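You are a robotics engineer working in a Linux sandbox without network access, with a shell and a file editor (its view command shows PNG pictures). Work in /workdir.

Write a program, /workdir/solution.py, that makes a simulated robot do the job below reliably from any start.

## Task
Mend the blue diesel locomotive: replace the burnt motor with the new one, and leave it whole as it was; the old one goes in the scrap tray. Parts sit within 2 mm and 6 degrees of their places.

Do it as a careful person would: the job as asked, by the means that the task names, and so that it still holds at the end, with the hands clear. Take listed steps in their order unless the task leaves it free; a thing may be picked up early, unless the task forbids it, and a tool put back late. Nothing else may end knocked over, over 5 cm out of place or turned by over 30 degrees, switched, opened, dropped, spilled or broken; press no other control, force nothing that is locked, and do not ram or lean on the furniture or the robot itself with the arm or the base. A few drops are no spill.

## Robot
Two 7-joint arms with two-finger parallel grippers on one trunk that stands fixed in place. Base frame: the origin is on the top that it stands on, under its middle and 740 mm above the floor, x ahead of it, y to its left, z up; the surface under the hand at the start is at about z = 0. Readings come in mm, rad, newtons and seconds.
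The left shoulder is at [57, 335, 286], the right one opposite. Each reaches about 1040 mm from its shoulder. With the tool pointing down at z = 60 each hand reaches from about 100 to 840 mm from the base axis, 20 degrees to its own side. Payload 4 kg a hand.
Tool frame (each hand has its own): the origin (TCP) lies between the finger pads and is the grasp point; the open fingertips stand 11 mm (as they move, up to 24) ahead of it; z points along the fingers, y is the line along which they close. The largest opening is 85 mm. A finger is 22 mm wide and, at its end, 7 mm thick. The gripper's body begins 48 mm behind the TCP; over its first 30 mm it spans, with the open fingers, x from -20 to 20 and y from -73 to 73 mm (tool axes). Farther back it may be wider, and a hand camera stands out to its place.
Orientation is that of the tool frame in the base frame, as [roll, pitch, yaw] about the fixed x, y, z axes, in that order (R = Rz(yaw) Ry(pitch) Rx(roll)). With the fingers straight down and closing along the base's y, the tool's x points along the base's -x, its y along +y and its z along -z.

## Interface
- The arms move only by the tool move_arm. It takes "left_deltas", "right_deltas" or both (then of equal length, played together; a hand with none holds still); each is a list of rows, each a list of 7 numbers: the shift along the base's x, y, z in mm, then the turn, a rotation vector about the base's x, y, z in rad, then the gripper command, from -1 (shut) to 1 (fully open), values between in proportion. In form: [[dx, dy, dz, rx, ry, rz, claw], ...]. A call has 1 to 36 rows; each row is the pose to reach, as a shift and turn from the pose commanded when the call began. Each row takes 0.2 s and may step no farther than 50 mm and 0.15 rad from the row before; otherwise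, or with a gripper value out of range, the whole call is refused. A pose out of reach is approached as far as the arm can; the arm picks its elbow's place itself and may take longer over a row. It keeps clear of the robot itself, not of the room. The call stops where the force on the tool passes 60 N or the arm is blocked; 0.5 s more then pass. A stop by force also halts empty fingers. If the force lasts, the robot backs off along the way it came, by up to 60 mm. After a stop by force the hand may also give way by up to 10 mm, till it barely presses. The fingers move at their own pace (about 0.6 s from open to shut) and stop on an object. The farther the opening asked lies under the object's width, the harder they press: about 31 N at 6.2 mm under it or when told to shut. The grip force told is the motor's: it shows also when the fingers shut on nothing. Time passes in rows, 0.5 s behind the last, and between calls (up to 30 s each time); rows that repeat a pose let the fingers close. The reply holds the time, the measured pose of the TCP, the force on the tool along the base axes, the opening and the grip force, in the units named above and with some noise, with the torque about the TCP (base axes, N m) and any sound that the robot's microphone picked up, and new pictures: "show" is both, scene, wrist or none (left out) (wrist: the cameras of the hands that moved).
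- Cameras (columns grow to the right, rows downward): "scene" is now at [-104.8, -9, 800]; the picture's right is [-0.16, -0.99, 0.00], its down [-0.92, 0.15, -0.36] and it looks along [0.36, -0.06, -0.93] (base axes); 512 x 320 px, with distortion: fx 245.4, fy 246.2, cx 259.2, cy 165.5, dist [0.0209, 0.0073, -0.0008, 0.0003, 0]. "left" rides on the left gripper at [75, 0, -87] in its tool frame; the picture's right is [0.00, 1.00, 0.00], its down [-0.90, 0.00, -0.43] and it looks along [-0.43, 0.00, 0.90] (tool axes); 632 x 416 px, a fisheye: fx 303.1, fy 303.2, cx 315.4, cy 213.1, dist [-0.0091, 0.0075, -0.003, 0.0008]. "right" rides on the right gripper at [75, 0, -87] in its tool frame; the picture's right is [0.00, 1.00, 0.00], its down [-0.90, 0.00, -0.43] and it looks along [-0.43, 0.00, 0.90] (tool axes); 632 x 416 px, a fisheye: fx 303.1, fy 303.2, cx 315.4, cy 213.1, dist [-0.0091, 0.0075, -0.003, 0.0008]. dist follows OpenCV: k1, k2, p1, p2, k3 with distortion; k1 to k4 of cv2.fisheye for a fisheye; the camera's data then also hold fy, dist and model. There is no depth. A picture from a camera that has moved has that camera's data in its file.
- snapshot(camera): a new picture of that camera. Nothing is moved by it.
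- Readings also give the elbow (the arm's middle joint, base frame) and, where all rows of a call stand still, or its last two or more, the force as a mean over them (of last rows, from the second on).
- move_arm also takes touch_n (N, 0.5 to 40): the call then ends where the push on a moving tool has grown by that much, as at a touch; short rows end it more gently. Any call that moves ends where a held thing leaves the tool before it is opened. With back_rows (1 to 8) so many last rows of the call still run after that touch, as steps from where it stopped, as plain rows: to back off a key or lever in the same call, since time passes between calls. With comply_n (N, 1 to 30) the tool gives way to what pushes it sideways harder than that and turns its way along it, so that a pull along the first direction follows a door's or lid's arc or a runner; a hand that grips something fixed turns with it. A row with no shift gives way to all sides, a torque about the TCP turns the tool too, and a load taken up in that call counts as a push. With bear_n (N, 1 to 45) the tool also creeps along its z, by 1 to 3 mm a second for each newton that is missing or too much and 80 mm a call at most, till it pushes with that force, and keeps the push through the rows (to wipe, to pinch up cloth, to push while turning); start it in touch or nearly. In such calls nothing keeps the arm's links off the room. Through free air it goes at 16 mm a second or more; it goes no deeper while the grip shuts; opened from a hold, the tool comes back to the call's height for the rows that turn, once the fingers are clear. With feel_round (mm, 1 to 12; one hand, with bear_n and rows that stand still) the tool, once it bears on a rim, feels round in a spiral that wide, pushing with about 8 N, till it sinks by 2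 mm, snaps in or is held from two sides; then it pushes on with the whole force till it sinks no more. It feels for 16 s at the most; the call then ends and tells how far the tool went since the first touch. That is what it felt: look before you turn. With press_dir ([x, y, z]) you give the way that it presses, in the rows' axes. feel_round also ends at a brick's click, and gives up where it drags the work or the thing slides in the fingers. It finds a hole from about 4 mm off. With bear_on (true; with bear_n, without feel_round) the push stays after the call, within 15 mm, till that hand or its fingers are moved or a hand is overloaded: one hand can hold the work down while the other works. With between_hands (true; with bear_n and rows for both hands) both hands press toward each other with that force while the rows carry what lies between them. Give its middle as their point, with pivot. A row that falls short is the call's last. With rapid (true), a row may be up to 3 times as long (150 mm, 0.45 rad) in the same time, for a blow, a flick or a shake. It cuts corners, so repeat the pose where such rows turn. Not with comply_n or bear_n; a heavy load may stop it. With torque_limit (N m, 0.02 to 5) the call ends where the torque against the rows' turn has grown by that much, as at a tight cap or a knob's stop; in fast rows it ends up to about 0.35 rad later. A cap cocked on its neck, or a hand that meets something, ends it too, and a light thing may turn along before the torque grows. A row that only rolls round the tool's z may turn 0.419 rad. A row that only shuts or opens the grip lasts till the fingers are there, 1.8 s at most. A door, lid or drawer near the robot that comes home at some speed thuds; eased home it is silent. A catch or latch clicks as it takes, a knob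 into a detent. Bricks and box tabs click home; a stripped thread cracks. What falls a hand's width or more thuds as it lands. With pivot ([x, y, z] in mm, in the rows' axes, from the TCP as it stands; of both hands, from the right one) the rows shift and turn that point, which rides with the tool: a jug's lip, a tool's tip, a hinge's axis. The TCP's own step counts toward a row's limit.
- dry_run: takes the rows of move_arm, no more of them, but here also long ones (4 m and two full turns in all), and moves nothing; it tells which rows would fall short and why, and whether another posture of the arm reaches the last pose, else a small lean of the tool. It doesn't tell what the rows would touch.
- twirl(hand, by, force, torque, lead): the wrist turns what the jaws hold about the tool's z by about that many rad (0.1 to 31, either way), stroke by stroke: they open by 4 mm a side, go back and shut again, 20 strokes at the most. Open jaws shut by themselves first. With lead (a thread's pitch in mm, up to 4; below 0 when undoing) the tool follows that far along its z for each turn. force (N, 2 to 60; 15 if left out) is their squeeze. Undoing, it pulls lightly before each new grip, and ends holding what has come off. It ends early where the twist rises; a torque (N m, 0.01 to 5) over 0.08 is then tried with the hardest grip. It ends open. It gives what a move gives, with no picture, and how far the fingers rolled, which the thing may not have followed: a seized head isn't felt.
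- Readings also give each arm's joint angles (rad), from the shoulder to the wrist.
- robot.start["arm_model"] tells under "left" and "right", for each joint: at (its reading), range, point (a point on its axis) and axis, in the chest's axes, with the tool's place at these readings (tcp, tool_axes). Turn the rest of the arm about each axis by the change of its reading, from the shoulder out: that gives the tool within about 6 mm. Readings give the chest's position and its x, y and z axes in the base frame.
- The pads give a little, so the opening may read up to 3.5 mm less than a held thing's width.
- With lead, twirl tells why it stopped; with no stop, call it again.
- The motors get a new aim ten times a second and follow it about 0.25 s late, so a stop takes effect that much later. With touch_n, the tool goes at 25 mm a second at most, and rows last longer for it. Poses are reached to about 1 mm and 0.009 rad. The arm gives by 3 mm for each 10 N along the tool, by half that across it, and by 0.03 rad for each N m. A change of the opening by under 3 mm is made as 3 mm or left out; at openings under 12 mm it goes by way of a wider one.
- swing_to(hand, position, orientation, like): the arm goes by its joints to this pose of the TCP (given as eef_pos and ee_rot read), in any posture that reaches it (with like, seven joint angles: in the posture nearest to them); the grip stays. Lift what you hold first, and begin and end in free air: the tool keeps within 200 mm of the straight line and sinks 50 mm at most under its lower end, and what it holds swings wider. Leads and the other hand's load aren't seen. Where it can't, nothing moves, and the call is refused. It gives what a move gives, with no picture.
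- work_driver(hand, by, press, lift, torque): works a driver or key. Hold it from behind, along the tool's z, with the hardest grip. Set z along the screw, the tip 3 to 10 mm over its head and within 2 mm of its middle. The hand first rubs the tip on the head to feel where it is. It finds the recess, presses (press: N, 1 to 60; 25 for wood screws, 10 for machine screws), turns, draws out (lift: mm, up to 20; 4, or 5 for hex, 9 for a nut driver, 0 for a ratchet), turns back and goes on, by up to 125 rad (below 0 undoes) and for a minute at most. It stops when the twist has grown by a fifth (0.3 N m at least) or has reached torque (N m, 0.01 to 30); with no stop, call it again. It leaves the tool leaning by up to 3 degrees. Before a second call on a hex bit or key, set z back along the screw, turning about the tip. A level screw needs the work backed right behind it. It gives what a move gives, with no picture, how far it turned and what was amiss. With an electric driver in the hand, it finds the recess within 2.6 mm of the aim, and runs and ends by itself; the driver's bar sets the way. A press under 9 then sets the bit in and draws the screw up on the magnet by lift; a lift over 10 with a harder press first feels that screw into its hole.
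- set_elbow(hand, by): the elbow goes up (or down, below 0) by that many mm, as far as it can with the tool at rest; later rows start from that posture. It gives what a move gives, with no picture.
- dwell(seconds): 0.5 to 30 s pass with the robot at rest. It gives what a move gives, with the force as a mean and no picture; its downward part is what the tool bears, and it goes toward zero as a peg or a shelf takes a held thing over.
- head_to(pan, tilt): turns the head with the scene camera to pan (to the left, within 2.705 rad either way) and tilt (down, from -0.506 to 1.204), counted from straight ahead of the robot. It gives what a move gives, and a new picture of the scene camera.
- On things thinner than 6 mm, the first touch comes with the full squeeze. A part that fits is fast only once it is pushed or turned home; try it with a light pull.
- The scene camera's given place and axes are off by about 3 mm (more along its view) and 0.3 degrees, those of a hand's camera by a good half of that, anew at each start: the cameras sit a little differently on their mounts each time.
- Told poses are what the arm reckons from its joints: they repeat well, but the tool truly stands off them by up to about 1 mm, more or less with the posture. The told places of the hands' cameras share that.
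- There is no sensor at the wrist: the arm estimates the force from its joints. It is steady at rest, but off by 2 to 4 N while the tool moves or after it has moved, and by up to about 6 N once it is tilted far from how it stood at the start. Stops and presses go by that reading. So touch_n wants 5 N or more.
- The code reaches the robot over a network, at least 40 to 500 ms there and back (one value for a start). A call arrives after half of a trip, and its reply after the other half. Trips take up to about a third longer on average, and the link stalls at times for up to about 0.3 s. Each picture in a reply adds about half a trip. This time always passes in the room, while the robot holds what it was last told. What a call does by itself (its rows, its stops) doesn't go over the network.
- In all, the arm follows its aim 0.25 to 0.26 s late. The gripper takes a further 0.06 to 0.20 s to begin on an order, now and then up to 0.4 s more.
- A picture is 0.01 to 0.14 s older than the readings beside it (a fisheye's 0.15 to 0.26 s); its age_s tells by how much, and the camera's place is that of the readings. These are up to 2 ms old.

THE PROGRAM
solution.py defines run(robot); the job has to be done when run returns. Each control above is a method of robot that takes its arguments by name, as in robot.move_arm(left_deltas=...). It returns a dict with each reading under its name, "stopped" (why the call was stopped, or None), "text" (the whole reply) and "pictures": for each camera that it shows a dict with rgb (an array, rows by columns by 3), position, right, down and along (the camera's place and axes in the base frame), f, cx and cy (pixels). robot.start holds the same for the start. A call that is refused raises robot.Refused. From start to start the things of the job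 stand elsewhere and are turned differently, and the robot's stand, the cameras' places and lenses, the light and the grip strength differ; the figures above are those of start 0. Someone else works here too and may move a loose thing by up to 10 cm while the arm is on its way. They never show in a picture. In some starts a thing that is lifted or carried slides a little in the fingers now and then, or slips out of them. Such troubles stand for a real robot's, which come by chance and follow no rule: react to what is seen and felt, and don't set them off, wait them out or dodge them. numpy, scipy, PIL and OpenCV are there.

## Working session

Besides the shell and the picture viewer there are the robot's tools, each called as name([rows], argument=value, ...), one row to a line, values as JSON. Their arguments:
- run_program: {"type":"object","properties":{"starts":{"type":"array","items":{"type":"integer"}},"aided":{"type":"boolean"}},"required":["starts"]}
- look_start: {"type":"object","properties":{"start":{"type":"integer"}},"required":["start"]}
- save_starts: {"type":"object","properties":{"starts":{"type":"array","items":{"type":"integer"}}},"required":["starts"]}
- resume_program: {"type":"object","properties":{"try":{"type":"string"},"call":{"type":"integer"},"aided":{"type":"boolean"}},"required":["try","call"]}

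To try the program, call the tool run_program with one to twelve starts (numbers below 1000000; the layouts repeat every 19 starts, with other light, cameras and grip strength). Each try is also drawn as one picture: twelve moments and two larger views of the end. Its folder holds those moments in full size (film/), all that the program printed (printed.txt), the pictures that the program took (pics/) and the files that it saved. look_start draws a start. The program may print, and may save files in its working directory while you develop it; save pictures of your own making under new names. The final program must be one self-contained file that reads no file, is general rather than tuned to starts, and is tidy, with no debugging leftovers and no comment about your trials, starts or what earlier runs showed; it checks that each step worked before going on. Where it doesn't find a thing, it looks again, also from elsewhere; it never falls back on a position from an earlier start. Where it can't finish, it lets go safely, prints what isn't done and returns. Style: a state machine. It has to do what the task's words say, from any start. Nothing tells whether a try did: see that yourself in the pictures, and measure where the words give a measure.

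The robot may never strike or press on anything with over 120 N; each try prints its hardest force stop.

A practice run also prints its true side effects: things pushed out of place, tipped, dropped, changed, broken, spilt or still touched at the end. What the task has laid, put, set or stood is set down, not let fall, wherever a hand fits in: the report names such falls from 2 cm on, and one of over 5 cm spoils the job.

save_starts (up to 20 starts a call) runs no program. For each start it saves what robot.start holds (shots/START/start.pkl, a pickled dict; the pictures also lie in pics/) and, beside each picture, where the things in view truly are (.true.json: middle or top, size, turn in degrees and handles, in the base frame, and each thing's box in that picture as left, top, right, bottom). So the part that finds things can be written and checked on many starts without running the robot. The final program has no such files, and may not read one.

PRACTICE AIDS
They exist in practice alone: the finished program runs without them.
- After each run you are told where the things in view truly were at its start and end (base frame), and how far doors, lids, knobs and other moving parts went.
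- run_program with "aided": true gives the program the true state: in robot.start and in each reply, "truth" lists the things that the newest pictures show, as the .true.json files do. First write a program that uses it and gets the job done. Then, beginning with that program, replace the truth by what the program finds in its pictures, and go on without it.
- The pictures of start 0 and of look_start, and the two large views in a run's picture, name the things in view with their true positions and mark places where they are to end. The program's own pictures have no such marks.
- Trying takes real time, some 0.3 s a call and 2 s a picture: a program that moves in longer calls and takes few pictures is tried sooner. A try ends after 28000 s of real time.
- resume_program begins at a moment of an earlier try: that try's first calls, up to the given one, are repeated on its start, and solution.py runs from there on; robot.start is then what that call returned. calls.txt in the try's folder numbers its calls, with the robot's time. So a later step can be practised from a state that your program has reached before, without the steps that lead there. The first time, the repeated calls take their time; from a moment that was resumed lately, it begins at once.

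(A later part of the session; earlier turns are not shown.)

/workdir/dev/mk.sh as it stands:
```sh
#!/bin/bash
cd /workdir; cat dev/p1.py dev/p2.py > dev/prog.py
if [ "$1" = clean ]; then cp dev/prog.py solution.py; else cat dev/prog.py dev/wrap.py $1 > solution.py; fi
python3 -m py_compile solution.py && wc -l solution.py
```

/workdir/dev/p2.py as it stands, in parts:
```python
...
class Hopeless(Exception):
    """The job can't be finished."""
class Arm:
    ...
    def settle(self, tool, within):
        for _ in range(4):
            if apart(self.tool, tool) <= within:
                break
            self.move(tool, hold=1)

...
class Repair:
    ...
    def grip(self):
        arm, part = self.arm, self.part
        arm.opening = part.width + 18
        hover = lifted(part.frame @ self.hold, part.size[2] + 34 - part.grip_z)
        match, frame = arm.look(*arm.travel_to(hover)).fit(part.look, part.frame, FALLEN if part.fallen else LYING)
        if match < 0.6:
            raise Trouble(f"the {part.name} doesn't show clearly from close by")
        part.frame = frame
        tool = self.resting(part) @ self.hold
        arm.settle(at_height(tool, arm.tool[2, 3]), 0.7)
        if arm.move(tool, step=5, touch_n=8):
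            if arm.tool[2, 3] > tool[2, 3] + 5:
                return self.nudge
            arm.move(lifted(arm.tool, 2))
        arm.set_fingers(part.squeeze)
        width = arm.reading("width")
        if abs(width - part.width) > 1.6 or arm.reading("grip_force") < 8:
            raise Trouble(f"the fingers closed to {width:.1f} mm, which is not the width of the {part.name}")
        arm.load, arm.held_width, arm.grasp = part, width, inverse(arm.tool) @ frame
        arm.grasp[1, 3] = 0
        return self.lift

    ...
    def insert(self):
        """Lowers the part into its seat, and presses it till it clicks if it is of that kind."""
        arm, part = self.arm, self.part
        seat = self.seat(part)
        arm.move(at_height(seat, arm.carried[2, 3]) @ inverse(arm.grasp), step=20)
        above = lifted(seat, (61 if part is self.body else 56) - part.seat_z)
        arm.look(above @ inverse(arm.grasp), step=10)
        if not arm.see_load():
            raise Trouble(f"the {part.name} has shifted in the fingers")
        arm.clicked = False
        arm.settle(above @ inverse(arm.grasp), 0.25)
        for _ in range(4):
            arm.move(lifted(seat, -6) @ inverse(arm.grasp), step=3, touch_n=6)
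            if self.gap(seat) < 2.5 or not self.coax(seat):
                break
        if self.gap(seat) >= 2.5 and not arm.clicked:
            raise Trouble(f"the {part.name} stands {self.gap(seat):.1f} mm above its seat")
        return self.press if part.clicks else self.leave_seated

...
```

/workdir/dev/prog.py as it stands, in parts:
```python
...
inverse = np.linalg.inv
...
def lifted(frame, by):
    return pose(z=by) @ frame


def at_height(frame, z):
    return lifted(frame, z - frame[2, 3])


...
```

resume_program(try="012_start1", call=46, aided=true)

```text
start 1: the program ran to its end; ended at 166 s after 61 calls; force stops 0; side effects: none; picture: runs/013_start1/film.png
truly, at the start (base frame, mm): service stand middle [210.0, 1.0, 12.0], turned -35.0 degrees; new motor middle [322.0, -270.0, 12.0], turned -84.0 degrees; diesel chassis middle [210.0, 1.0, 33.0], turned -35.0 degrees; locomotive body middle [210.0, 1.0, 47.0], turned -35.0 degrees; diesel scrap top [325.0, 299.0, 4.0], turned -87.0 degrees; locomotive leaflet middle [548.0, 27.0, 133.0], turned -91.0 degrees; spares tray middle [322.0, -270.0, 8.0], turned -84.0 degrees; scrap tray middle [325.0, 299.0, 8.0], turned -87.0 degrees
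truly, at the end (base frame, mm): service stand middle [210.0, 2.0, 12.0], turned -35.0 degrees; new motor middle [322.0, -270.0, 12.0], turned -84.0 degrees; diesel chassis middle [210.0, 2.0, 33.0], turned -35.0 degrees; circuit board middle [167.0, -89.0, 5.0], turned -35.0 degrees; locomotive body middle [295.0, 94.0, 18.0], turned -35.0 degrees; burnt motor middle [328.0, 300.0, 12.0], turned -85.0 degrees; diesel scrap top [325.0, 299.0, 4.0], turned -87.0 degrees; spares tray middle [322.0, -270.0, 8.0], turned -84.0 degrees; green t-shirt middle [315.0, 644.0, 34.0], its own corners (two of the hem, then the upper outer ends) [[293.0, 614.0, 1.0], [303.0, 672.0, 1.0], [283.0, 739.0, 1.0], [359.0, 594.0, 1.0]], the middle of its top edge [320.0, 679.0, 60.0], 18% lying open; red t-shirt middle [74.0, 666.0, 34.0], its own corners (two of the hem, then the upper outer ends) [[96.0, 696.0, 1.0], [87.0, 638.0, 1.0], [106.0, 571.0, 1.0], [31.0, 716.0, 1.0]], the middle of its top edge [70.0, 631.0, 60.0], 17% lying open; locomotive leaflet middle [548.0, 27.0, 133.0], turned -91.0 degrees; scrap tray middle [325.0, 299.0, 8.0], turned -87.0 degrees
gain 1 [-0.1  0.8  0.2] [-0.   0.7  0.3] [-0.   0.7  0.3] [-0.2 -0.8  0.3] [ 0.9  0.1 -0.2] [-0.5  0.4 -0.1] [ 0.2 -0.2  0.2] [ 0.1 -0.4 -3.1] [-0.4 -0.4 -5.9] [ 0.  -0.4 -9.2]
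gain 0.5 [0.2 0.1 0. ] [ 0.1 -0.   0.1] [ 0.1 -0.   0. ] [ 0.1 -0.   0. ] [ 0.1 -0.   0. ] [ 0.1 -0.   0. ] [ 0.1 -0.   0. ] [ 0.1  0.2 -3. ] [ 0.   0.  -5.9] [ 0.2  0.6 -9.3]
gain 0.3 [ 0.  -0.4  0.4] [-0.  -0.5  0.5] [-0.  -0.5  0.5] [-0.  -0.5  0.5] [-0.  -0.5  0.5] [-0.  -0.5  0.5] [-0.  -0.5  0.5] [-0.   0.7 -2. ] [ 0.1  0.6 -5.1] [ 0.3  0.8 -8.6]
w 22 touch z 56.9 [-1.0, 0.1, -0.2] [-0.04, 0.1, -0.09]
w 38 touch z 47.1 [-0.2, -0.8, 4.2] [-0.35, 0.17, -0.11]
y -19 68.9 [-0.5, 0.3, 0.2] [0.06, 0.14, -0.08] [0.23, -0.07, -0.15]
    [-0.38, -0.44, 5.53] [0.42, -0.09, -0.13]
y 19 69.3 [-1.2, 0.3, 0.7] [0.25, -0.14, -0.04] [0.14, 0.03, -0.05]
    [-0.82, 0.37, 6.48] [0.01, -0.0, -0.05]
table w 0 23.3 [-0.8, -0.5, 1.0]
table w 18 23.7 [-0.7, 0.8, -0.7]
table w 38 22.2 [0.0, 1.8, 0.3]
table w 78 12.9 [-1.5, 0.5, 1.0]
```

```bash
cd /workdir; cut -c1-260 runs/012_start2/log.txt | head -70; ls runs/012_start2 | head -50
```

```text
17.3 survey pic1 body:err[-2.8 -1.4  0.   2. ]new motor:err[-6.1  0.3  0.  -3. ] 
   camera right [ 0.   1.3 -1.1]
24.5 find pic2 r tcp[357.2 -43.3 130.2] body:err[ 1.2 -0.9 -0.6  0.3] 
30.2 grip pic3 r tcp[357.4 -46.9  59.6] grasp[-0.2  0.  31.1] pitch0.0 w35.2 g40.5 body:err[ 1.2 -0.6 -0.5  0.4] 
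    31.6 move_arm ['heard: pop']
33.2 lift pic4 r tcp[356.8 -47.3  99. ] grasp[-0.5 -0.1 30.5] pitch0.0 w35.2 g40.7 body:err[ 1.8 -0.3 -0.5  0.4] 
35.9 carry_aside pic5 r tcp[261.7   0.8  88.6] grasp[-0.5 -0.1 30.5] pitch0.0 w35.2 g39.9 body:err[ 1.7 -0.4  0.1  0.4] 
       41.0 off [-0.3  0.6  0.  -0. ] F [0.0, 0.6, -0.9] touch
43.8 set_down pic5 r tcp[261.6   0.4  74.5]  
>>> The body is aside.
45.8 check pic6 r tcp[261.   -0.1 103.3] {'name': 'locomotive body', 'centre': [262.0, 2.0, 18.0], 'size': [214.0, 35.0, 36.0], 'yaw': -98.0, 'tilt': 0, 'foot_top_z': [0.0, 36.0]} 
48.3 find pic7 r tcp[357.1 -47.5 130.4] circuit board:err[ 1.  -1.3 -0.8  0.4] 
54.0 grip pic8 r tcp[357.4 -47.5  73.3] grasp[ 0.3  0.  26.8] pitch0.1 w16.0 g40.9 circuit board:err[ 1.2 -0.3 -0.5  0.4] 
    55.4 move_arm ['heard: pop']
56.8 lift pic9 r tcp[357.5 -47.6  94.6] grasp[ 0.7 -0.2 26.7] pitch-0.1 w16.0 g40.7 circuit board:err[ 0.9 -0.5 -0.1  0.5] 
60.2 carry_aside pic10 r tcp[173.  -48.2  65.1] grasp[ 0.7 -0.2 26.7] pitch-0.1 w16.0 g40.9 circuit board:err[ 1.7  0.   0.4 -0.5] 
       64.0 off [ 0.1 -0.3 -0.1 -0. ] F [1.8, 0.9, 0.7] touch
66.2 set_down pic10 r tcp[172.8 -48.6  44.8]  
>>> The circuit board is aside.
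68.5 check pic11 r tcp[173.3 -47.9 105.2] {'name': 'circuit board', 'centre': [173.0, -46.0, 5.0], 'size': [102.0, 24.0, 10.0], 'yaw': -97.0, 'tilt': 0, 'foot_top_z': [0.0, 10.0]} 
71.3 find pic12 r tcp[356.5 -47.5 129.9] burnt motor:err[ 1.5 -1.5 -1.9  0.5] 
76.9 grip pic13 r tcp[356.7 -47.7  57.6] grasp[-0.   0.  29.7] pitch-0.1 w20.0 g19.6 burnt motor:err[ 1.8 -0.  -1.1  0.2] 
80.5 lift pic14 r tcp[356.8 -47.9  98.1] grasp[-0.4 -0.5 37.1] pitch-0.3 w20.0 g18.3 burnt motor:err[ 2.3 -0.6 -1.   0.3] 
   MOVED 82.3 [262.   2.  18.] -98.0 -> locomotive body [242.   5.  18.] -89.0 0
    82.3 move_arm ['stopped in row 6 (right hand): the held thing left the tool; the commanded pose is now the measured one']
82.3 carry_to_scrap pic15 r tcp[359.9  36.2 104.6]  
>>> Setback: the burnt motor slipped out of the fingers.
84.4 recover pic15 r tcp[359.7  36.  104.6]  
      weak fit BURNT_LOOK 0.51 pic16 [357.7 -49.    5.2]
      weak fit BURNT_LOOK 0.56 pic16 [358.2 -42.6  17.7]
      weak fit BURNT_LOOK 0.38 pic16 [357.3 -27.6  31. ]
      weak fit BURNT_LOOK 0.45 pic16 [362.4 -13.9  44.3]
      weak fit BURNT_LOOK 0.58 pic17 [358.2 -33.2  29.5]
      weak fit BURNT_LOOK 0.48 pic17 [361.1 -23.2  46.1]
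      weak fit BURNT_LOOK 0.79 pic18 [271.7  27.4   0.1]
      weak fit BURNT_LOOK 0.51 pic18 [269.9  34.9  29.5]
91.9 find pic18 r tcp[271.3  30.3 130.1] burnt motor:err[-5.4 -1.1 12.6 -0.3] 
      weak fit BURNT_LOOK 0.73 pic19 [272.2  33.7  11.2]
97.1 grip pic19 r tcp[273.2  33.2  57.8]  
101.0 nudge pic19 r tcp[285.   33.2  58.9]  
>>> Setback: something lies too close to the burnt motor.
103.2 recover pic19 r tcp[285.   33.  105.5]  
      weak fit BURNT_LOOK 0.75 pic20 [271.8  34.6  12.8]
      weak fit BURNT_LOOK 0.27 pic20 [266.9  42.8  28.5]
      weak fit BURNT_LOOK 0.34 pic20 [337.5 -38.1  45.2]
104.4 find pic20 r tcp[272.1  34.1 129.4] burnt motor:err[-0.1 -0.9  0.5  0.2] 
   MOVED 106.6 [242.   5.  18.] -89.0 -> locomotive body [248.   7.  18.] -88.0 0
      weak fit BURNT_LOOK 0.71 pic21 [274.3  27.8  -0. ]
   MOVED 107.7 [248.   7.  18.] -88.0 -> locomotive body [264.   2.  18.] -83.0 0
   MOVED 107.7 [275.  29.   8.] -88.0 -> burnt motor [289.  28.   8.] -83.0 0
   MOVED 108.7 [264.   2.  18.] -83.0 -> locomotive body [259.   3.  18.] -83.0 0
   MOVED 109.7 [259.   3.  18.] -83.0 -> locomotive body [254.   2.  18.] -81.0 0
111.8 grip pic21 r tcp[274.1  27.7  58.2]  
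   MOVED 112.6 [252.   4.  18.] -82.0 -> locomotive body [249.   3.  18.] -81.0 0
115.6 nudge pic21 r tcp[262.5  27.   59.8]  
>>> Setback: something lies too close to the burnt motor.
117.8 recover pic21 r tcp[261.5  27.7 105.3]  
      weak fit BURNT_LOOK 0.79 pic22 [286.9  32.8  12.2]
      weak fit BURNT_LOOK 0.34 pic22 [285.9  35.2  30.3]
      weak fit BURNT_LOOK 0.52 pic22 [326.2  -1.8  47.2]
119.1 find pic22 r tcp[274.6  28.3 129.4] burnt motor:err[ 0.1 -1.1  1.5 -0.4] 
   MOVED 121.1 [249.   3.  18.] -81.0 -> locomotive body [257.   5.  23.] -81.0 22
      weak fit BURNT_LOOK 0.77 pic23 [288.1  27.2   0.2]
   MOVED 123.4 [257.   5.  23.] -81.0 -> locomotive body [248.   2.  18.] -78.0 90
   MOVED 123.4 [289.  28.   8.] -83.0 -> burnt motor [292.  29.   8.] -83.0 1
125.6 grip pic23 r tcp[288.   27.   32.1]  
>>> Setback: the fingers closed to 17.6 mm, which is not the width of the burnt motor.
   MOVED 127.0 [246.   2.  18.] -77.0 -> locomotive body [241.   1.  18.] -76.0 90
128.4 recover pic23 r tcp[287.8  26.7 105.2]  
      weak fit BURNT_LOOK 0.79 pic24 [286.5  33.2  12.8]
01_survey_body.pkl
02_find_body.pkl
03_grip_body.pkl
04_lift_body.pkl
05_carry_aside_body.pkl
06_check_body.pkl
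07_find_circuit.pkl
08_grip_circuit.pkl
09_lift_circuit.pkl
10_carry_aside_circuit.pkl
11_check_circuit.pkl
12_find_burnt.pkl
13_grip_burnt.pkl
14_lift_burnt.pkl
15_carry_to_scrap_burnt.pkl
16_find_burnt.pkl
17_find_burnt.pkl
18_find_burnt.pkl
19_grip_burnt.pkl
20_find_burnt.pkl
21_grip_burnt.pkl
22_find_burnt.pkl
23_grip_burnt.pkl
24_find_burnt.pkl
25_grip_burnt.pkl
26_find_burnt.pkl
27_grip_burnt.pkl
28_find_burnt.pkl
29_grip_burnt.pkl
30_find_burnt.pkl
31_grip_burnt.pkl
calls.txt
film
film.png
log.txt
pics
printed.txt
solution.py
```

```bash
cd /workdir; cut -c1-200 runs/010_start12/printed.txt | head -40; echo ------; cut -c1-200 runs/011_start12/printed.txt | head -60
```

```text
------
```

```bash
cd /workdir; ls runs/010_start12 runs/011_start12 | head -80; cut -c1-220 runs/010_start12/log.txt 2>/dev/null| head -60; echo ------; cut -c1-220 runs/011_start12/log.txt 2>/dev/null | head -60
```

```text
runs/010_start12:
01_survey.pkl
02_over.pkl
03_locobo_far.pkl
04_locobo_near.pkl
05_locobo_grip.pkl
06_locobo_lift.pkl
07_locobo_carried.pkl
08_locobo_placed.pkl
09_circbo_far.pkl
10_circbo_near.pkl
11_circbo_grip.pkl
12_circbo_lift.pkl
13_circbo_carried.pkl
14_circbo_placed.pkl
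15_burnmo_far.pkl
16_burnmo_near.pkl
17_burnmo_grip.pkl
18_burnmo_lift.pkl
19_burnmo_carried.pkl
20_burnmo_placed.pkl
21_scene.pkl
22_over.pkl
23_newmo_far.pkl
24_newmo_near.pkl
25_newmo_grip.pkl
26_newmo_lift.pkl
27_lost.pkl
28_newmo_far.pkl
29_newmo_near.pkl
30_end.pkl
calls.txt
film
film.png
log.txt
pics
printed.txt
solution.py

runs/011_start12:
a.pkl
b.pkl
c.pkl
calls.txt
film
film.png
pics
printed.txt
solution.py
left parked 14.5 [-1.004, 0.134, 0.047, 1.909, -0.007, 1.098, 1.653] [86.1, 381.0, 703.0] [229.8 620.3 249.6]
right parked 21.9 [-1.021, 0.133, 0.026, 1.911, -0.002, 1.096, 1.646] [85.2, -380.0, 703.1] [ 229.7 -619.9  250.1]
right gripped locomotive body 35.8 35.1 33.6 [-0.3, 0.5, 1.8] elbow [223.0, -120.2, 612.0] [0.935, 0.693, -0.623, 1.974, 0.644, 0.679, -0.735]
   pull 38.0 ['heard: pop']
spot 9.357421240497416 [250.  24.] -89.99999999999999
!! IN HAND locobo_carried 41.4 [ 0.3 -0.4 13.1] -> [-0.6  0.2 16.8] {'name': 'locomotive body', 'centre': [250.0, 23.0, 80.0], 'size': [214.0, 35.0, 36.0], 'yaw': -90.0, 'tilt': 0, 'foot_top_z': [61.0, 99.0]} tcp [249.7 
touch locomotive body 44.6 dz 4.200000000000003 [-1.4, 0.0, 0.2] stopped in row 6 (right hand): the force on the tool changed
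   press 4.2 [-3.1, 1.0, 6.7]
placed {'name': 'locomotive body', 'centre': [250.0, 24.0, 18.0], 'size': [214.0, 35.0, 36.0], 'yaw': -90.0, 'tilt': 0, 'foot_top_z': [0.0, 36.0]}
   grip 58.1 ['heard: pop']
right gripped circuit board 58.1 15.9 34.1 [-1.1, -1.5, 2.2] elbow [222.9, -130.0, 617.9] [0.913, 0.67, -0.656, 1.957, 0.611, 0.724, -0.702]
spot 17.194705722449044 [ 338. -232.] -109.0
touch circuit board 69.0 dz 0.3999999999999986 [-0.6, -0.1, 2.7] stopped in row 7 (right hand): the force on the tool changed
placed {'name': 'circuit board', 'centre': [338.0, -232.0, 5.0], 'size': [102.0, 24.0, 10.0], 'yaw': -109.0, 'tilt': 0, 'foot_top_z': [0.0, 10.0]}
right gripped burnt motor 82.0 20.0 34.1 [-1.6, -0.9, -0.9] elbow [231.0, -118.9, 608.0] [0.915, 0.709, -0.653, 1.969, 0.668, 0.689, -0.749]
touch burnt motor 92.7 dz -0.3999999999999986 [-1.6, -0.1, 0.7] stopped in row 8 (right hand): the force on the tool changed
placed {'name': 'burnt motor', 'centre': [213.0, 317.0, 12.0], 'size': [71.0, 20.0, 16.0], 'yaw': -93.0, 'tilt': 0, 'foot_top_z': [4.0, 20.0]}
right parked [-0.885, 0.133, 0.176, 1.913, -0.026, 1.1, 1.674]
left gripped new motor 114.3 20.0 33.6 [-0.4, 0.0, 0.5] elbow [276.9, 54.0, 518.7] [0.923, 0.995, -0.695, 1.443, 0.71, 0.965, -0.211]
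!! IN HAND newmo_lift 118.2 [-0.3 -0.5 21.6] -> [  1.6 -11.2  83.4] {'name': 'new motor', 'centre': [222.0, -200.0, 12.0], 'size': [71.0, 20.0, 16.0], 'yaw': -173.0, 'tilt': 180, 'foot_top_z': [4.0, 20.0]} tcp [ 210.9 -1
   newmo_lift 118.2 ['stopped in row 6 (left hand): the held thing left the tool; the commanded pose is now the measured one']
LOST {'name': 'new motor', 'centre': [222.0, -200.0, 12.0], 'size': [71.0, 20.0, 16.0], 'yaw': -173.0, 'tilt': 180, 'foot_top_z': [4.0, 20.0]}
TILTED {'name': 'new motor', 'centre': [222.0, -200.0, 12.0], 'size': [71.0, 20.0, 16.0], 'yaw': -173.0, 'tilt': 180, 'foot_top_z': [4.0, 20.0]}
------
```

```bash
cd /workdir; python3 - <<'E'
s=open('dev/p2.py').read()
s=s.replace("""        hover = lifted(part.frame @ self.hold, part.size[2] + 34 - part.grip_z)
""","""        hover = lifted(part.frame @ self.hold, part.size[2] + 34 - part.grip_z)
        if part.fallen:
            hover = at_height(hover, max(hover[2, 3], 85))
""")
s=s.replace("arm.settle(above @ inverse(arm.grasp), 0.25)","arm.settle(above @ inverse(arm.grasp), 0.45)")
s=s.replace("""                return self.nudge
""","""                raise Hopeless(f"something lies too close to the {part.name}")
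""")
open('dev/p2.py','w').write(s)
E
dev/mk.sh
```

```text
1117 solution.py
```

run_program(starts=[15,16,17,18,19,22,23,24,25,29,31,32], aided=true)

```text
start 15: the program ran to its end; ended at 233 s after 124 calls; force stops 0; side effects: none; picture: runs/014_start15/film.png
truly, at the start (base frame, mm): service stand middle [262.0, 25.0, 12.0], turned -114.0 degrees; new motor middle [314.0, -290.0, 12.0], turned -84.0 degrees; diesel chassis middle [262.0, 25.0, 33.0], turned -114.0 degrees; locomotive body middle [262.0, 25.0, 47.0], turned -114.0 degrees; diesel scrap top [338.0, 271.0, 4.0], turned -93.0 degrees; locomotive leaflet middle [532.0, 130.0, 133.0], turned -86.0 degrees; scrap tray middle [338.0, 271.0, 8.0], turned -93.0 degrees; spares tray middle [314.0, -290.0, 8.0], turned -84.0 degrees
truly, at the end (base frame, mm): service stand middle [261.0, 25.0, 12.0], turned -114.0 degrees; diesel chassis middle [261.0, 25.0, 33.0], turned -114.0 degrees; locomotive body middle [261.0, 25.0, 47.0], turned -114.0 degrees; burnt motor middle [339.0, 273.0, 12.0], turned -93.0 degrees; diesel scrap top [339.0, 271.0, 4.0], turned -93.0 degrees; green t-shirt middle [315.0, 644.0, 34.0], its own corners (two of the hem, then the upper outer ends) [[293.0, 614.0, 1.0], [303.0, 672.0, 1.0], [283.0, 739.0, 1.0], [359.0, 594.0, 1.0]], the middle of its top edge [320.0, 679.0, 60.0], 18% lying open; red t-shirt middle [75.0, 666.0, 34.0], its own corners (two of the hem, then the upper outer ends) [[97.0, 696.0, 1.0], [87.0, 638.0, 1.0], [107.0, 571.0, 1.0], [31.0, 716.0, 1.0]], the middle of its top edge [70.0, 631.0, 60.0], 17% lying open; spares tray middle [309.0, -290.0, 8.0], turned -84.0 degrees; scrap tray middle [339.0,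 271.0, 8.0], turned -93.0 degrees
104.3 Setback: the scrap tray was not where it had been.
155.8 Setback: the new motor stands 2.8 mm above its seat.
left: 0 t 233.1

start 16: the program ran to its end; ended at 257 s after 115 calls; force stops 0; side effects: none; picture: runs/014_start16/film.png
truly, at the start (base frame, mm): service stand middle [302.0, 118.0, 12.0], turned -76.0 degrees; new motor middle [319.0, -148.0, 12.0], turned -87.0 degrees; diesel chassis middle [302.0, 118.0, 33.0], turned -76.0 degrees; locomotive body middle [302.0, 118.0, 47.0], turned -76.0 degrees; diesel scrap top [327.0, 347.0, 4.0], turned -97.0 degrees; locomotive leaflet middle [523.0, 109.0, 133.0], turned -89.0 degrees; spares tray middle [319.0, -148.0, 8.0], turned -87.0 degrees; scrap tray middle [327.0, 347.0, 8.0], turned -97.0 degrees; green t-shirt middle [315.0, 744.0, 34.0], its own corners (two of the hem, then the upper outer ends) [[293.0, 714.0, 1.0], [303.0, 772.0, 1.0], [283.0, 839.0, 1.0], [359.0, 694.0, 1.0]], the middle of its top edge [320.0, 779.0, 60.0], 18% lying open
truly, at the end (base frame, mm): service stand middle [302.0, 118.0, 12.0], turned -76.0 degrees; diesel chassis middle [302.0, 118.0, 33.0], turned -76.0 degrees; locomotive body middle [302.0, 118.0, 47.0], turned -76.0 degrees; burnt motor middle [327.0, 344.0, 12.0], turned -97.0 degrees; diesel scrap top [327.0, 347.0, 4.0], turned -97.0 degrees; green t-shirt middle [315.0, 744.0, 34.0], its own corners (two of the hem, then the upper outer ends) [[293.0, 714.0, 1.0], [303.0, 772.0, 1.0], [283.0, 839.0, 1.0], [359.0, 694.0, 1.0]], the middle of its top edge [320.0, 779.0, 60.0], 18% lying open; red t-shirt middle [75.0, 766.0, 34.0], its own corners (two of the hem, then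 the upper outer ends) [[97.0, 796.0, 1.0], [87.0, 738.0, 1.0], [107.0, 671.0, 1.0], [31.0, 816.0, 1.0]], the middle of its top edge [70.0, 731.0, 60.0], 17% lying open; scrap tray middle [327.0, 347.0, 8.0], turned -97.0 degrees
131.2 Setback: the scrap tray was not where it had been.
left: 0 t 257.4

start 17: the program ran to its end; ended at 220 s after 102 calls; force stops 0; side effects: none; picture: runs/014_start17/film.png
truly, at the start (base frame, mm): service stand middle [190.0, -21.0, 12.0], turned -100.0 degrees; new motor middle [313.0, -254.0, 12.0], turned -87.0 degrees; diesel chassis middle [190.0, -21.0, 33.0], turned -100.0 degrees; locomotive body middle [190.0, -21.0, 47.0], turned -100.0 degrees; diesel scrap top [363.0, 254.0, 4.0], turned -109.0 degrees; locomotive leaflet middle [560.0, 74.0, 133.0], turned -94.0 degrees; scrap tray middle [363.0, 254.0, 8.0], turned -109.0 degrees; spares tray middle [313.0, -254.0, 8.0], turned -87.0 degrees
truly, at the end (base frame, mm): service stand middle [190.0, -21.0, 12.0], turned -100.0 degrees; new motor middle [190.0, -21.0, 37.0], turned -100.0 degrees; diesel chassis middle [190.0, -21.0, 33.0], turned -100.0 degrees; locomotive body middle [190.0, -21.0, 47.0], turned -100.0 degrees; burnt motor middle [361.0, 261.0, 12.0], turned -111.0 degrees; diesel scrap top [363.0, 254.0, 4.0], turned -109.0 degrees; green t-shirt middle [315.0, 644.0, 34.0], its own corners (two of the hem, then the upper outer ends) [[293.0, 614.0, 1.0], [303.0, 672.0, 1.0], [283.0, 739.0, 1.0], [359.0, 594.0, 1.0]], the middle of its top edge [320.0, 679.0, 60.0], 18% lying open; red t-shirt middle [74.0, 666.0, 34.0], its own corners (two of the hem, then the upper outer ends) [[96.0, 696.0, 1.0], [87.0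, 638.0, 1.0], [106.0, 571.0, 1.0], [31.0, 716.0, 1.0]], the middle of its top edge [70.0, 631.0, 60.0], 17% lying open; spares tray middle [313.0, -254.0, 8.0], turned -87.0 degrees
left: 0 t 220.3

start 18: the program ran to its end; ended at 355 s after 155 calls; force stops 0; side effects: none; picture: runs/014_start18/film.png
truly, at the start (base frame, mm): service stand middle [226.0, 94.0, 12.0], turned -114.0 degrees; new motor middle [267.0, -188.0, 12.0], turned -83.0 degrees; diesel chassis middle [226.0, 94.0, 33.0], turned -114.0 degrees; locomotive body middle [226.0, 94.0, 47.0], turned -114.0 degrees; diesel scrap top [303.0, 325.0, 4.0], turned -75.0 degrees; locomotive leaflet middle [502.0, 28.0, 133.0], turned -94.0 degrees; spares tray middle [267.0, -188.0, 8.0], turned -83.0 degrees; scrap tray middle [303.0, 325.0, 8.0], turned -75.0 degrees
truly, at the end (base frame, mm): service stand middle [226.0, 94.0, 12.0], turned -114.0 degrees; new motor middle [225.0, 94.0, 37.0], turned -114.0 degrees; diesel chassis middle [226.0, 94.0, 33.0], turned -114.0 degrees; locomotive body middle [226.0, 94.0, 47.0], turned -114.0 degrees; burnt motor middle [303.0, 326.0, 12.0], turned -75.0 degrees; diesel scrap top [303.0, 325.0, 4.0], turned -75.0 degrees; green t-shirt middle [265.0, 744.0, 34.0], its own corners (two of the hem, then the upper outer ends) [[243.0, 714.0, 1.0], [253.0, 772.0, 1.0], [233.0, 839.0, 1.0], [309.0, 694.0, 1.0]], the middle of its top edge [270.0, 779.0, 60.0], 18% lying open; red t-shirt middle [25.0, 766.0, 34.0], its own corners (two of the hem, then the upper outer ends) [[47.0, 796.0, 1.0], [37.0, 738.0, 1.0], [57.0, 671.0, 1.0], [-19.0, 816.0, 1.0]], the middle of its top edge [20.0, 731.0, 60.0], 17% lying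 open; scrap tray middle [303.0, 325.0, 8.0], turned -75.0 degrees
121.6 Setback: the scrap tray was not where it had been.
164.8 Setback: the scrap tray was not where it had been.
209.2 Setback: the scrap tray was not where it had been.
left: 0 t 354.5

start 19: the program ran to its end; ended at 217 s after 119 calls; force stops 0; side effects: none; picture: runs/014_start19/film.png
truly, at the start (base frame, mm): service stand middle [251.0, 31.0, 12.0], turned -134.0 degrees; new motor middle [312.0, -281.0, 12.0], turned -76.0 degrees; diesel chassis middle [251.0, 31.0, 33.0], turned -134.0 degrees; locomotive body middle [251.0, 31.0, 47.0], turned -134.0 degrees; diesel scrap top [280.0, 245.0, 4.0], turned -103.0 degrees; locomotive leaflet middle [572.0, -53.0, 133.0], turned -82.0 degrees; spares tray middle [312.0, -281.0, 8.0], turned -76.0 degrees; scrap tray middle [280.0, 245.0, 8.0], turned -103.0 degrees
truly, at the end (base frame, mm): service stand middle [251.0, 31.0, 12.0], turned -134.0 degrees; new motor middle [251.0, 31.0, 37.0], turned -135.0 degrees; diesel chassis middle [251.0, 31.0, 33.0], turned -134.0 degrees; locomotive body middle [251.0, 31.0, 47.0], turned -134.0 degrees; burnt motor middle [281.0, 246.0, 12.0], turned -103.0 degrees; diesel scrap top [280.0, 245.0, 4.0], turned -103.0 degrees; green t-shirt middle [315.0, 644.0, 34.0], its own corners (two of the hem, then the upper outer ends) [[293.0, 614.0, 1.0], [303.0, 672.0, 1.0], [283.0, 739.0, 1.0], [359.0, 594.0, 1.0]], the middle of its top edge [320.0, 679.0, 60.0], 18% lying open; red t-shirt middle [74.0, 666.0, 34.0], its own corners (two of the hem, then the upper outer ends) [[96.0, 696.0, 1.0], [87.0, 638.0, 1.0], [106.0, 571.0, 1.0], [31.0, 716.0, 1.0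]], the middle of its top edge [70.0, 631.0, 60.0], 17% lying open; spares tray middle [312.0, -281.0, 8.0], turned -76.0 degrees
96.0 Setback: the scrap tray was not where it had been.
left: 0 t 216.6

start 22: the program ran to its end; ended at 217 s after 108 calls; force stops 0; side effects: none; picture: runs/014_start22/film.png
truly, at the start (base frame, mm): service stand middle [266.0, -56.0, 12.0], turned -104.0 degrees; new motor middle [268.0, -347.0, 12.0], turned -74.0 degrees; diesel chassis middle [266.0, -56.0, 33.0], turned -104.0 degrees; locomotive body middle [266.0, -56.0, 47.0], turned -104.0 degrees; diesel scrap top [265.0, 217.0, 4.0], turned -62.0 degrees; locomotive leaflet middle [519.0, -33.0, 133.0], turned -104.0 degrees; scrap tray middle [265.0, 217.0, 8.0], turned -62.0 degrees; spares tray middle [268.0, -347.0, 8.0], turned -74.0 degrees
truly, at the end (base frame, mm): service stand middle [266.0, -56.0, 12.0], turned -104.0 degrees; diesel chassis middle [266.0, -56.0, 33.0], turned -104.0 degrees; locomotive body middle [266.0, -56.0, 47.0], turned -104.0 degrees; burnt motor middle [261.0, 220.0, 12.0], turned -63.0 degrees; diesel scrap top [265.0, 217.0, 4.0], turned -62.0 degrees; green t-shirt middle [265.0, 594.0, 34.0], its own corners (two of the hem, then the upper outer ends) [[243.0, 564.0, 1.0], [253.0, 622.0, 1.0], [233.0, 689.0, 1.0], [309.0, 544.0, 1.0]], the middle of its top edge [270.0, 629.0, 60.0], 18% lying open; red t-shirt middle [24.0, 616.0, 34.0], its own corners (two of the hem, then the upper outer ends) [[46.0, 646.0, 1.0], [37.0, 588.0, 1.0], [56.0, 521.0, 1.0], [-19.0, 666.0, 1.0]], the middle of its top edge [20.0, 581.0, 60.0], 17% lying open; spares tray middle [268.0, -347.0, 8.0],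 turned -74.0 degrees
85.7 Setback: the fingers closed to 23.9 mm, which is not the width of the burnt motor.
left: 0 t 217.2

start 23: the program ran to its end; ended at 224 s after 122 calls; force stops 0; side effects: none; picture: runs/014_start23/film.png
truly, at the start (base frame, mm): service stand middle [269.0, 7.0, 12.0], turned -99.0 degrees; new motor middle [311.0, -250.0, 12.0], turned -93.0 degrees; diesel chassis middle [269.0, 7.0, 33.0], turned -99.0 degrees; locomotive body middle [269.0, 7.0, 47.0], turned -99.0 degrees; diesel scrap top [280.0, 240.0, 4.0], turned -95.0 degrees; locomotive leaflet middle [507.0, 14.0, 133.0], turned -97.0 degrees; spares tray middle [311.0, -250.0, 8.0], turned -93.0 degrees; scrap tray middle [280.0, 240.0, 8.0], turned -95.0 degrees
truly, at the end (base frame, mm): service stand middle [269.0, 7.0, 12.0], turned -99.0 degrees; new motor middle [269.0, 8.0, 37.0], turned -99.0 degrees; diesel chassis middle [269.0, 7.0, 33.0], turned -99.0 degrees; locomotive body middle [269.0, 7.0, 47.0], turned -99.0 degrees; burnt motor middle [280.0, 241.0, 12.0], turned -95.0 degrees; diesel scrap top [280.0, 240.0, 4.0], turned -95.0 degrees; green t-shirt middle [315.0, 644.0, 34.0], its own corners (two of the hem, then the upper outer ends) [[293.0, 614.0, 1.0], [303.0, 672.0, 1.0], [283.0, 739.0, 1.0], [359.0, 594.0, 1.0]], the middle of its top edge [320.0, 679.0, 60.0], 18% lying open; red t-shirt middle [74.0, 666.0, 34.0], its own corners (two of the hem, then the upper outer ends) [[96.0, 696.0, 1.0], [87.0, 638.0, 1.0], [106.0, 571.0, 1.0], [31.0, 716.0, 1.0]], the middle of its top edge [70.0, 631.0, 60.0], 17% lying open
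101.8 Setback: the scrap tray was not where it had been.
left: 0 t 224.0

start 24: the program ran to its end; ended at 243 s after 139 calls; force stops 0; side effects: none; picture: runs/014_start24/film.png
truly, at the start (base frame, mm): service stand middle [273.0, 7.0, 12.0], turned -85.0 degrees; new motor middle [221.0, -264.0, 12.0], turned -108.0 degrees; diesel chassis middle [273.0, 7.0, 33.0], turned -85.0 degrees; locomotive body middle [273.0, 7.0, 47.0], turned -85.0 degrees; diesel scrap top [207.0, 238.0, 4.0], turned -77.0 degrees; locomotive leaflet middle [452.0, 14.0, 133.0], turned -96.0 degrees; scrap tray middle [207.0, 238.0, 8.0], turned -77.0 degrees; spares tray middle [221.0, -264.0, 8.0], turned -108.0 degrees
truly, at the end (base frame, mm): service stand middle [273.0, 7.0, 12.0], turned -85.0 degrees; diesel chassis middle [273.0, 7.0, 33.0], turned -85.0 degrees; locomotive body middle [273.0, 7.0, 47.0], turned -84.0 degrees; burnt motor middle [207.0, 238.0, 12.0], turned -77.0 degrees; diesel scrap top [207.0, 238.0, 4.0], turned -77.0 degrees; green t-shirt middle [215.0, 644.0, 34.0], its own corners (two of the hem, then the upper outer ends) [[193.0, 614.0, 1.0], [203.0, 672.0, 1.0], [183.0, 739.0, 1.0], [259.0, 594.0, 1.0]], the middle of its top edge [220.0, 679.0, 60.0], 18% lying open; red t-shirt middle [-25.0, 666.0, 34.0], its own corners (two of the hem, then the upper outer ends) [[-3.0, 696.0, 1.0], [-13.0, 638.0, 1.0], [7.0, 571.0, 1.0], [-69.0, 716.0, 1.0]], the middle of its top edge [-30.0, 631.0, 60.0], 17% lying open; spares tray middle [221.0, -264.0, 8.0], turned -108.0 degrees
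91.7 Setback: the scrap tray was not where it had been.
117.7 Setback: the scrap tray was not where it had been.
left: 0 t 243.4

start 25: the program ran to its end; ended at 219 s after 117 calls; force stops 0; side effects: none; picture: runs/014_start25/film.png
truly, at the start (base frame, mm): service stand middle [248.0, 20.0, 12.0], turned -128.0 degrees; new motor middle [318.0, -287.0, 12.0], turned -76.0 degrees; diesel chassis middle [248.0, 20.0, 33.0], turned -128.0 degrees; locomotive body middle [248.0, 20.0, 47.0], turned -128.0 degrees; diesel scrap top [313.0, 261.0, 4.0], turned -94.0 degrees; locomotive leaflet middle [567.0, 46.0, 133.0], turned -76.0 degrees; scrap tray middle [313.0, 261.0, 8.0], turned -94.0 degrees; spares tray middle [318.0, -287.0, 8.0], turned -76.0 degrees
truly, at the end (base frame, mm): service stand middle [248.0, 21.0, 12.0], turned -128.0 degrees; new motor middle [248.0, 21.0, 37.0], turned -128.0 degrees; diesel chassis middle [248.0, 21.0, 33.0], turned -128.0 degrees; locomotive body middle [248.0, 21.0, 47.0], turned -128.0 degrees; burnt motor middle [313.0, 263.0, 12.0], turned -94.0 degrees; diesel scrap top [313.0, 261.0, 4.0], turned -94.0 degrees; green t-shirt middle [315.0, 644.0, 34.0], its own corners (two of the hem, then the upper outer ends) [[293.0, 614.0, 1.0], [303.0, 672.0, 1.0], [283.0, 739.0, 1.0], [359.0, 594.0, 1.0]], the middle of its top edge [320.0, 679.0, 60.0], 18% lying open; red t-shirt middle [75.0, 666.0, 34.0], its own corners (two of the hem, then the upper outer ends) [[97.0, 696.0, 1.0], [87.0, 638.0, 1.0], [107.0, 571.0, 1.0], [31.0, 716.0, 1.0]], the middle of its top edge [70.0, 631.0, 60.0], 17% lying open; spares tray middle [318.0, -287.0, 8.0], turned -76.0 degrees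; scrap tray middle [313.0, 261.0, 8.0], turned -94.0 degrees
98.5 Setback: the scrap tray was not where it had been.
left: 0 t 218.5

start 29: the program ran to its end; ended at 266 s after 127 calls; force stops 0; side effects: none; picture: runs/014_start29/film.png
truly, at the start (base frame, mm): service stand middle [216.0, 53.0, 12.0], turned -109.0 degrees; new motor middle [220.0, -200.0, 12.0], turned -90.0 degrees; diesel chassis middle [216.0, 53.0, 33.0], turned -109.0 degrees; locomotive body middle [216.0, 53.0, 47.0], turned -109.0 degrees; diesel scrap top [271.0, 299.0, 4.0], turned -95.0 degrees; locomotive leaflet middle [456.0, 23.0, 133.0], turned -92.0 degrees; scrap tray middle [271.0, 299.0, 8.0], turned -95.0 degrees; spares tray middle [220.0, -200.0, 8.0], turned -90.0 degrees
truly, at the end (base frame, mm): service stand middle [216.0, 54.0, 12.0], turned -109.0 degrees; new motor middle [216.0, 53.0, 37.0], turned -109.0 degrees; diesel chassis middle [216.0, 54.0, 33.0], turned -109.0 degrees; circuit board middle [216.0, 54.0, 52.0], turned -108.0 degrees; locomotive body middle [216.0, 54.0, 47.0], turned -109.0 degrees; burnt motor middle [271.0, 300.0, 12.0], turned -94.0 degrees; diesel scrap top [271.0, 299.0, 4.0], turned -95.0 degrees; green t-shirt middle [215.0, 694.0, 34.0], its own corners (two of the hem, then the upper outer ends) [[193.0, 664.0, 1.0], [203.0, 722.0, 1.0], [183.0, 789.0, 1.0], [259.0, 644.0, 1.0]], the middle of its top edge [220.0, 729.0, 60.0], 18% lying open; red t-shirt middle [-25.0, 716.0, 34.0], its own corners (two of the hem, then the upper outer ends) [[-3.0, 746.0, 1.0], [-13.0, 688.0, 1.0], [7.0, 621.0, 1.0], [-69.0, 766.0, 1.0]], the middle of its top edge [-30.0, 681.0, 60.0], 17% lying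 open; scrap tray middle [271.0, 299.0, 8.0], turned -95.0 degrees
108.6 Setback: the scrap tray was not where it had been.
left: 0 t 265.9

start 31: the program ran to its end; ended at 148 s after 69 calls; force stops 0; side effects: none; picture: runs/014_start31/film.png
truly, at the start (base frame, mm): service stand middle [143.0, 64.0, 12.0], turned -109.0 degrees; new motor middle [211.0, -198.0, 12.0], turned -91.0 degrees; diesel chassis middle [143.0, 64.0, 33.0], turned -109.0 degrees; locomotive body middle [143.0, 64.0, 47.0], turned -109.0 degrees; diesel scrap top [213.0, 317.0, 4.0], turned -93.0 degrees; locomotive leaflet middle [411.0, 83.0, 133.0], turned -86.0 degrees; spares tray middle [211.0, -198.0, 8.0], turned -91.0 degrees; scrap tray middle [213.0, 317.0, 8.0], turned -93.0 degrees
truly, at the end (base frame, mm): service stand middle [143.0, 63.0, 12.0], turned -109.0 degrees; new motor middle [211.0, -198.0, 12.0], turned -91.0 degrees; diesel chassis middle [143.0, 63.0, 33.0], turned -109.0 degrees; circuit board middle [205.0, 43.0, 5.0], turned -90.0 degrees; locomotive body middle [243.0, 12.0, 18.0], turned -89.0 degrees; burnt motor middle [143.0, 63.0, 37.0], turned -109.0 degrees; diesel scrap top [213.0, 317.0, 4.0], turned -93.0 degrees; green t-shirt middle [215.0, 694.0, 34.0], its own corners (two of the hem, then the upper outer ends) [[193.0, 664.0, 1.0], [203.0, 722.0, 1.0], [183.0, 789.0, 1.0], [259.0, 644.0, 1.0]], the middle of its top edge [220.0, 729.0, 60.0], 18% lying open; red t-shirt middle [-25.0, 716.0, 34.0], its own corners (two of the hem, then the upper outer ends) [[-3.0, 746.0, 1.0], [-13.0, 688.0, 1.0], [7.0, 621.0, 1.0], [-69.0, 766.0, 1.0]], the middle of its top edge [-30.0, 681.0, 60.0], 17%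 lying open; scrap tray middle [213.0, 317.0, 8.0], turned -93.0 degrees
68.4 Setback: the fingers closed to 24.0 mm, which is not the width of the circuit board.
79.2 Setback: the fingers closed to 24.0 mm, which is not the width of the circuit board.
90.0 Setback: the fingers closed to 24.0 mm, which is not the width of the circuit board.
99.6 Setback: the fingers closed to 24.0 mm, which is not the width of the circuit board.
109.4 Setback: the fingers closed to 24.0 mm, which is not the width of the circuit board.
119.6 Setback: the fingers closed to 24.0 mm, which is not the width of the circuit board.
129.7 Setback: the fingers closed to 24.0 mm, which is not the width of the circuit board.
140.6 Setback: the fingers closed to 24.0 mm, which is not the width of the circuit board.
147.9 Not done: circuit board aside; burnt motor in the scrap tray; new motor in its place; circuit board in its place; body in its place.
left: 5 t 147.9

start 32: the program ran to its end; ended at 276 s after 121 calls; force stops 0; side effects: none; picture: runs/014_start32/film.png
truly, at the start (base frame, mm): service stand middle [186.0, 31.0, 12.0], turned -48.0 degrees; new motor middle [215.0, -253.0, 12.0], turned -67.0 degrees; diesel chassis middle [186.0, 31.0, 33.0], turned -48.0 degrees; locomotive body middle [186.0, 31.0, 47.0], turned -48.0 degrees; diesel scrap top [237.0, 280.0, 4.0], turned -100.0 degrees; locomotive leaflet middle [420.0, 60.0, 133.0], turned -91.0 degrees; spares tray middle [215.0, -253.0, 8.0], turned -67.0 degrees; scrap tray middle [237.0, 280.0, 8.0], turned -100.0 degrees
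truly, at the end (base frame, mm): service stand middle [186.0, 31.0, 12.0], turned -48.0 degrees; diesel chassis middle [186.0, 31.0, 33.0], turned -48.0 degrees; circuit board middle [186.0, 31.0, 52.0], turned -48.0 degrees; locomotive body middle [186.0, 31.0, 47.0], turned -48.0 degrees; burnt motor middle [238.0, 281.0, 12.0], turned -100.0 degrees; diesel scrap top [237.0, 280.0, 4.0], turned -100.0 degrees; green t-shirt middle [215.0, 644.0, 34.0], its own corners (two of the hem, then the upper outer ends) [[193.0, 614.0, 1.0], [203.0, 672.0, 1.0], [183.0, 739.0, 1.0], [259.0, 594.0, 1.0]], the middle of its top edge [220.0, 679.0, 60.0], 18% lying open; red t-shirt middle [-25.0, 666.0, 34.0], its own corners (two of the hem, then the upper outer ends) [[-3.0, 696.0, 1.0], [-13.0, 638.0, 1.0], [7.0, 571.0, 1.0], [-69.0, 716.0, 1.0]], the middle of its top edge [-30.0, 631.0, 60.0], 17% lying open; scrap tray middle [237.0, 280.0, 8.0], turned -100.0 degrees; spares tray middle [215.0, -253.0, 8.0], turned -67.0 degrees
111.1 Setback: the scrap tray was not where it had been.
left: 0 t 275.4
```

```bash
cd /workdir; cut -c1-220 runs/014_start31/log.txt | head -42; echo; grep -B6 -A6 "23.9" runs/014_start22/log.txt | cut -c1-220
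```

```text
26.4 survey pic1 body:err[-5.1  2.5  0.   1. ]new motor:err[-8.  -1.1  0.  -2. ] 
   camera right [0.  1.5 4. ]
35.6 find pic2 r tcp[146.5  69.  129.5] body:err[ 2.9  3.1 -5.8  0.2] 
    42.0 move_arm ['heard: pop']
42.0 grip pic3 r tcp[143.   61.   54.3] grasp[-0.3  0.  31.1] pitch-0.3 w34.8 g37.4 body:err[ 3.7 -0.  -5.8  0.1] 
45.5 lift pic4 r tcp[145.3  59.9 100.2] grasp[-0.4  2.1 30.8] pitch-0.3 w34.8 g37.3 body:err[ 2.6  2.3 -4.6 -0.5] 
48.5 carry_aside pic5 r tcp[243.    8.3  98.5] grasp[-0.4  2.1 30.8] pitch-0.3 w34.8 g37.1 body:err[ 3.3  2.  -5.4 -0.7] 
       54.9 off [-0.9  0.9 -5.5  0.1] F [-0.2, 0.4, 0.9] touch
58.0 set_down pic5 r tcp[243.    9.   69.9]  
>>> The body is aside.
60.4 check pic6 r tcp[246.4   8.8 104.7] {'name': 'locomotive body', 'centre': [243.0, 12.0, 18.0], 'size': [214.0, 35.0, 36.0], 'yaw': -89.0, 'tilt': 0, 'foot_top_z': [0.0, 36.0]} 
63.1 find pic7 r tcp[144.6  60.1 130.8] circuit board:err[ 4.   2.5 -6.4  0.1] 
68.4 grip pic8 r tcp[142.5  60.7  68.5]  
>>> Setback: the fingers closed to 24.0 mm, which is not the width of the circuit board.
71.0 recover pic8 r tcp[144.5  59.9 105.2]  
72.9 find pic9 r tcp[145.3  59.6 129.8] circuit board:err[ 3.5  3.5 -6.2  0.3] 
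79.2 grip pic10 r tcp[142.4  60.8  68.6]  
>>> Setback: the fingers closed to 24.0 mm, which is not the width of the circuit board.
82.1 recover pic10 r tcp[144.5  60.1 105.6]  
83.5 find pic11 r tcp[145.3  59.1 129.1] circuit board:err[ 3.7  3.3 -6.5  0.2] 
90.0 grip pic12 r tcp[142.1  60.6  68.4]  
>>> Setback: the fingers closed to 24.0 mm, which is not the width of the circuit board.
93.2 recover pic12 r tcp[145.   59.6 105.2]  
94.5 find pic13 r tcp[145.1  59.5 129.5] circuit board:err[ 3.6  3.1 -5.4  0.3] 
99.6 grip pic14 r tcp[142.4  61.1  68.6]  
>>> Setback: the fingers closed to 24.0 mm, which is not the width of the circuit board.
102.8 recover pic14 r tcp[144.8  59.7 105.2]  
104.1 find pic15 r tcp[144.7  59.8 129.7] circuit board:err[ 3.8  3.2 -6.5  0.3] 
109.4 grip pic16 r tcp[142.1  60.4  69. ]  
>>> Setback: the fingers closed to 24.0 mm, which is not the width of the circuit board.
112.4 recover pic16 r tcp[145.8  59.3 104.9]  
113.8 find pic17 r tcp[144.1  59.5 129.9] circuit board:err[ 3.7  3.3 -6.   0.3] 
119.6 grip pic18 r tcp[142.2  60.6  68.4]  
>>> Setback: the fingers closed to 24.0 mm, which is not the width of the circuit board.
122.5 recover pic18 r tcp[144.6  59.7 104.6]  
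124.5 find pic19 r tcp[145.1  59.4 129.9] circuit board:err[ 3.5  3.  -5.8  0.4] 
    129.7 move_arm ['heard: pop']
129.7 grip pic20 r tcp[142.4  60.6  68.8]  
>>> Setback: the fingers closed to 24.0 mm, which is not the width of the circuit board.
    131.5 move_arm ['heard: snap']
132.7 recover pic20 r tcp[145.3  60.4 105. ]  
134.1 find pic21 r tcp[144.7  58.8 129.7] circuit board:err[ 4.   3.3 -6.5  0.4] 

       70.8 off [-0.6  0.4 -0.5 -0. ] F [-0.2, 0.4, 1.2] touch
73.3 set_down pic10 r tcp[373.  137.   44.7]  
>>> The circuit board is aside.
76.1 check pic11 r tcp[373.3 136.  103.9] {'name': 'circuit board', 'centre': [373.0, 135.0, 5.0], 'size': [102.0, 24.0, 10.0], 'yaw': -104.0, 'tilt': 0, 'foot_top_z': [0.0, 10.0]} 
79.1 find pic12 r tcp[266.5 -53.9 129.9] burnt motor:err[-2.5 -0.3 -0.6 -0.3] 
85.7 grip pic13 r tcp[265.9 -55.6  56.7]  
>>> Setback: the fingers closed to 23.9 mm, which is not the width of the burnt motor.
88.7 recover pic13 r tcp[265.4 -55.8 104.5]  
89.9 find pic14 r tcp[266.8 -53.1 129.3] burnt motor:err[-0.9 -0.2 -3.6  0. ] 
95.3 grip pic15 r tcp[266.3 -54.6  58. ] grasp[-0.4  0.  31.1] pitch0.1 w20.0 g12.5 burnt motor:err[-1.1 -0.  -2.1 -0.4] 
98.4 lift pic16 r tcp[266.2 -54.7  98.9] grasp[-0.3 -0.2 30.7] pitch0.5 w20.0 g16.7 burnt motor:err[-1.1 -0.4 -1.8 -0.2] 
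102.6 carry_to_scrap pic17 r tcp[261.5 220.9  61. ] grasp[-0.3 -0.2 30.7] pitch0.5 w20.0 g17.0 burnt motor:err[-1.  -0.1 -1.7 -0.1] 
       106.1 off [-0.7  0.2 -1.7 -0.1] F [-0.5, 0.8, 2.0] touch
```

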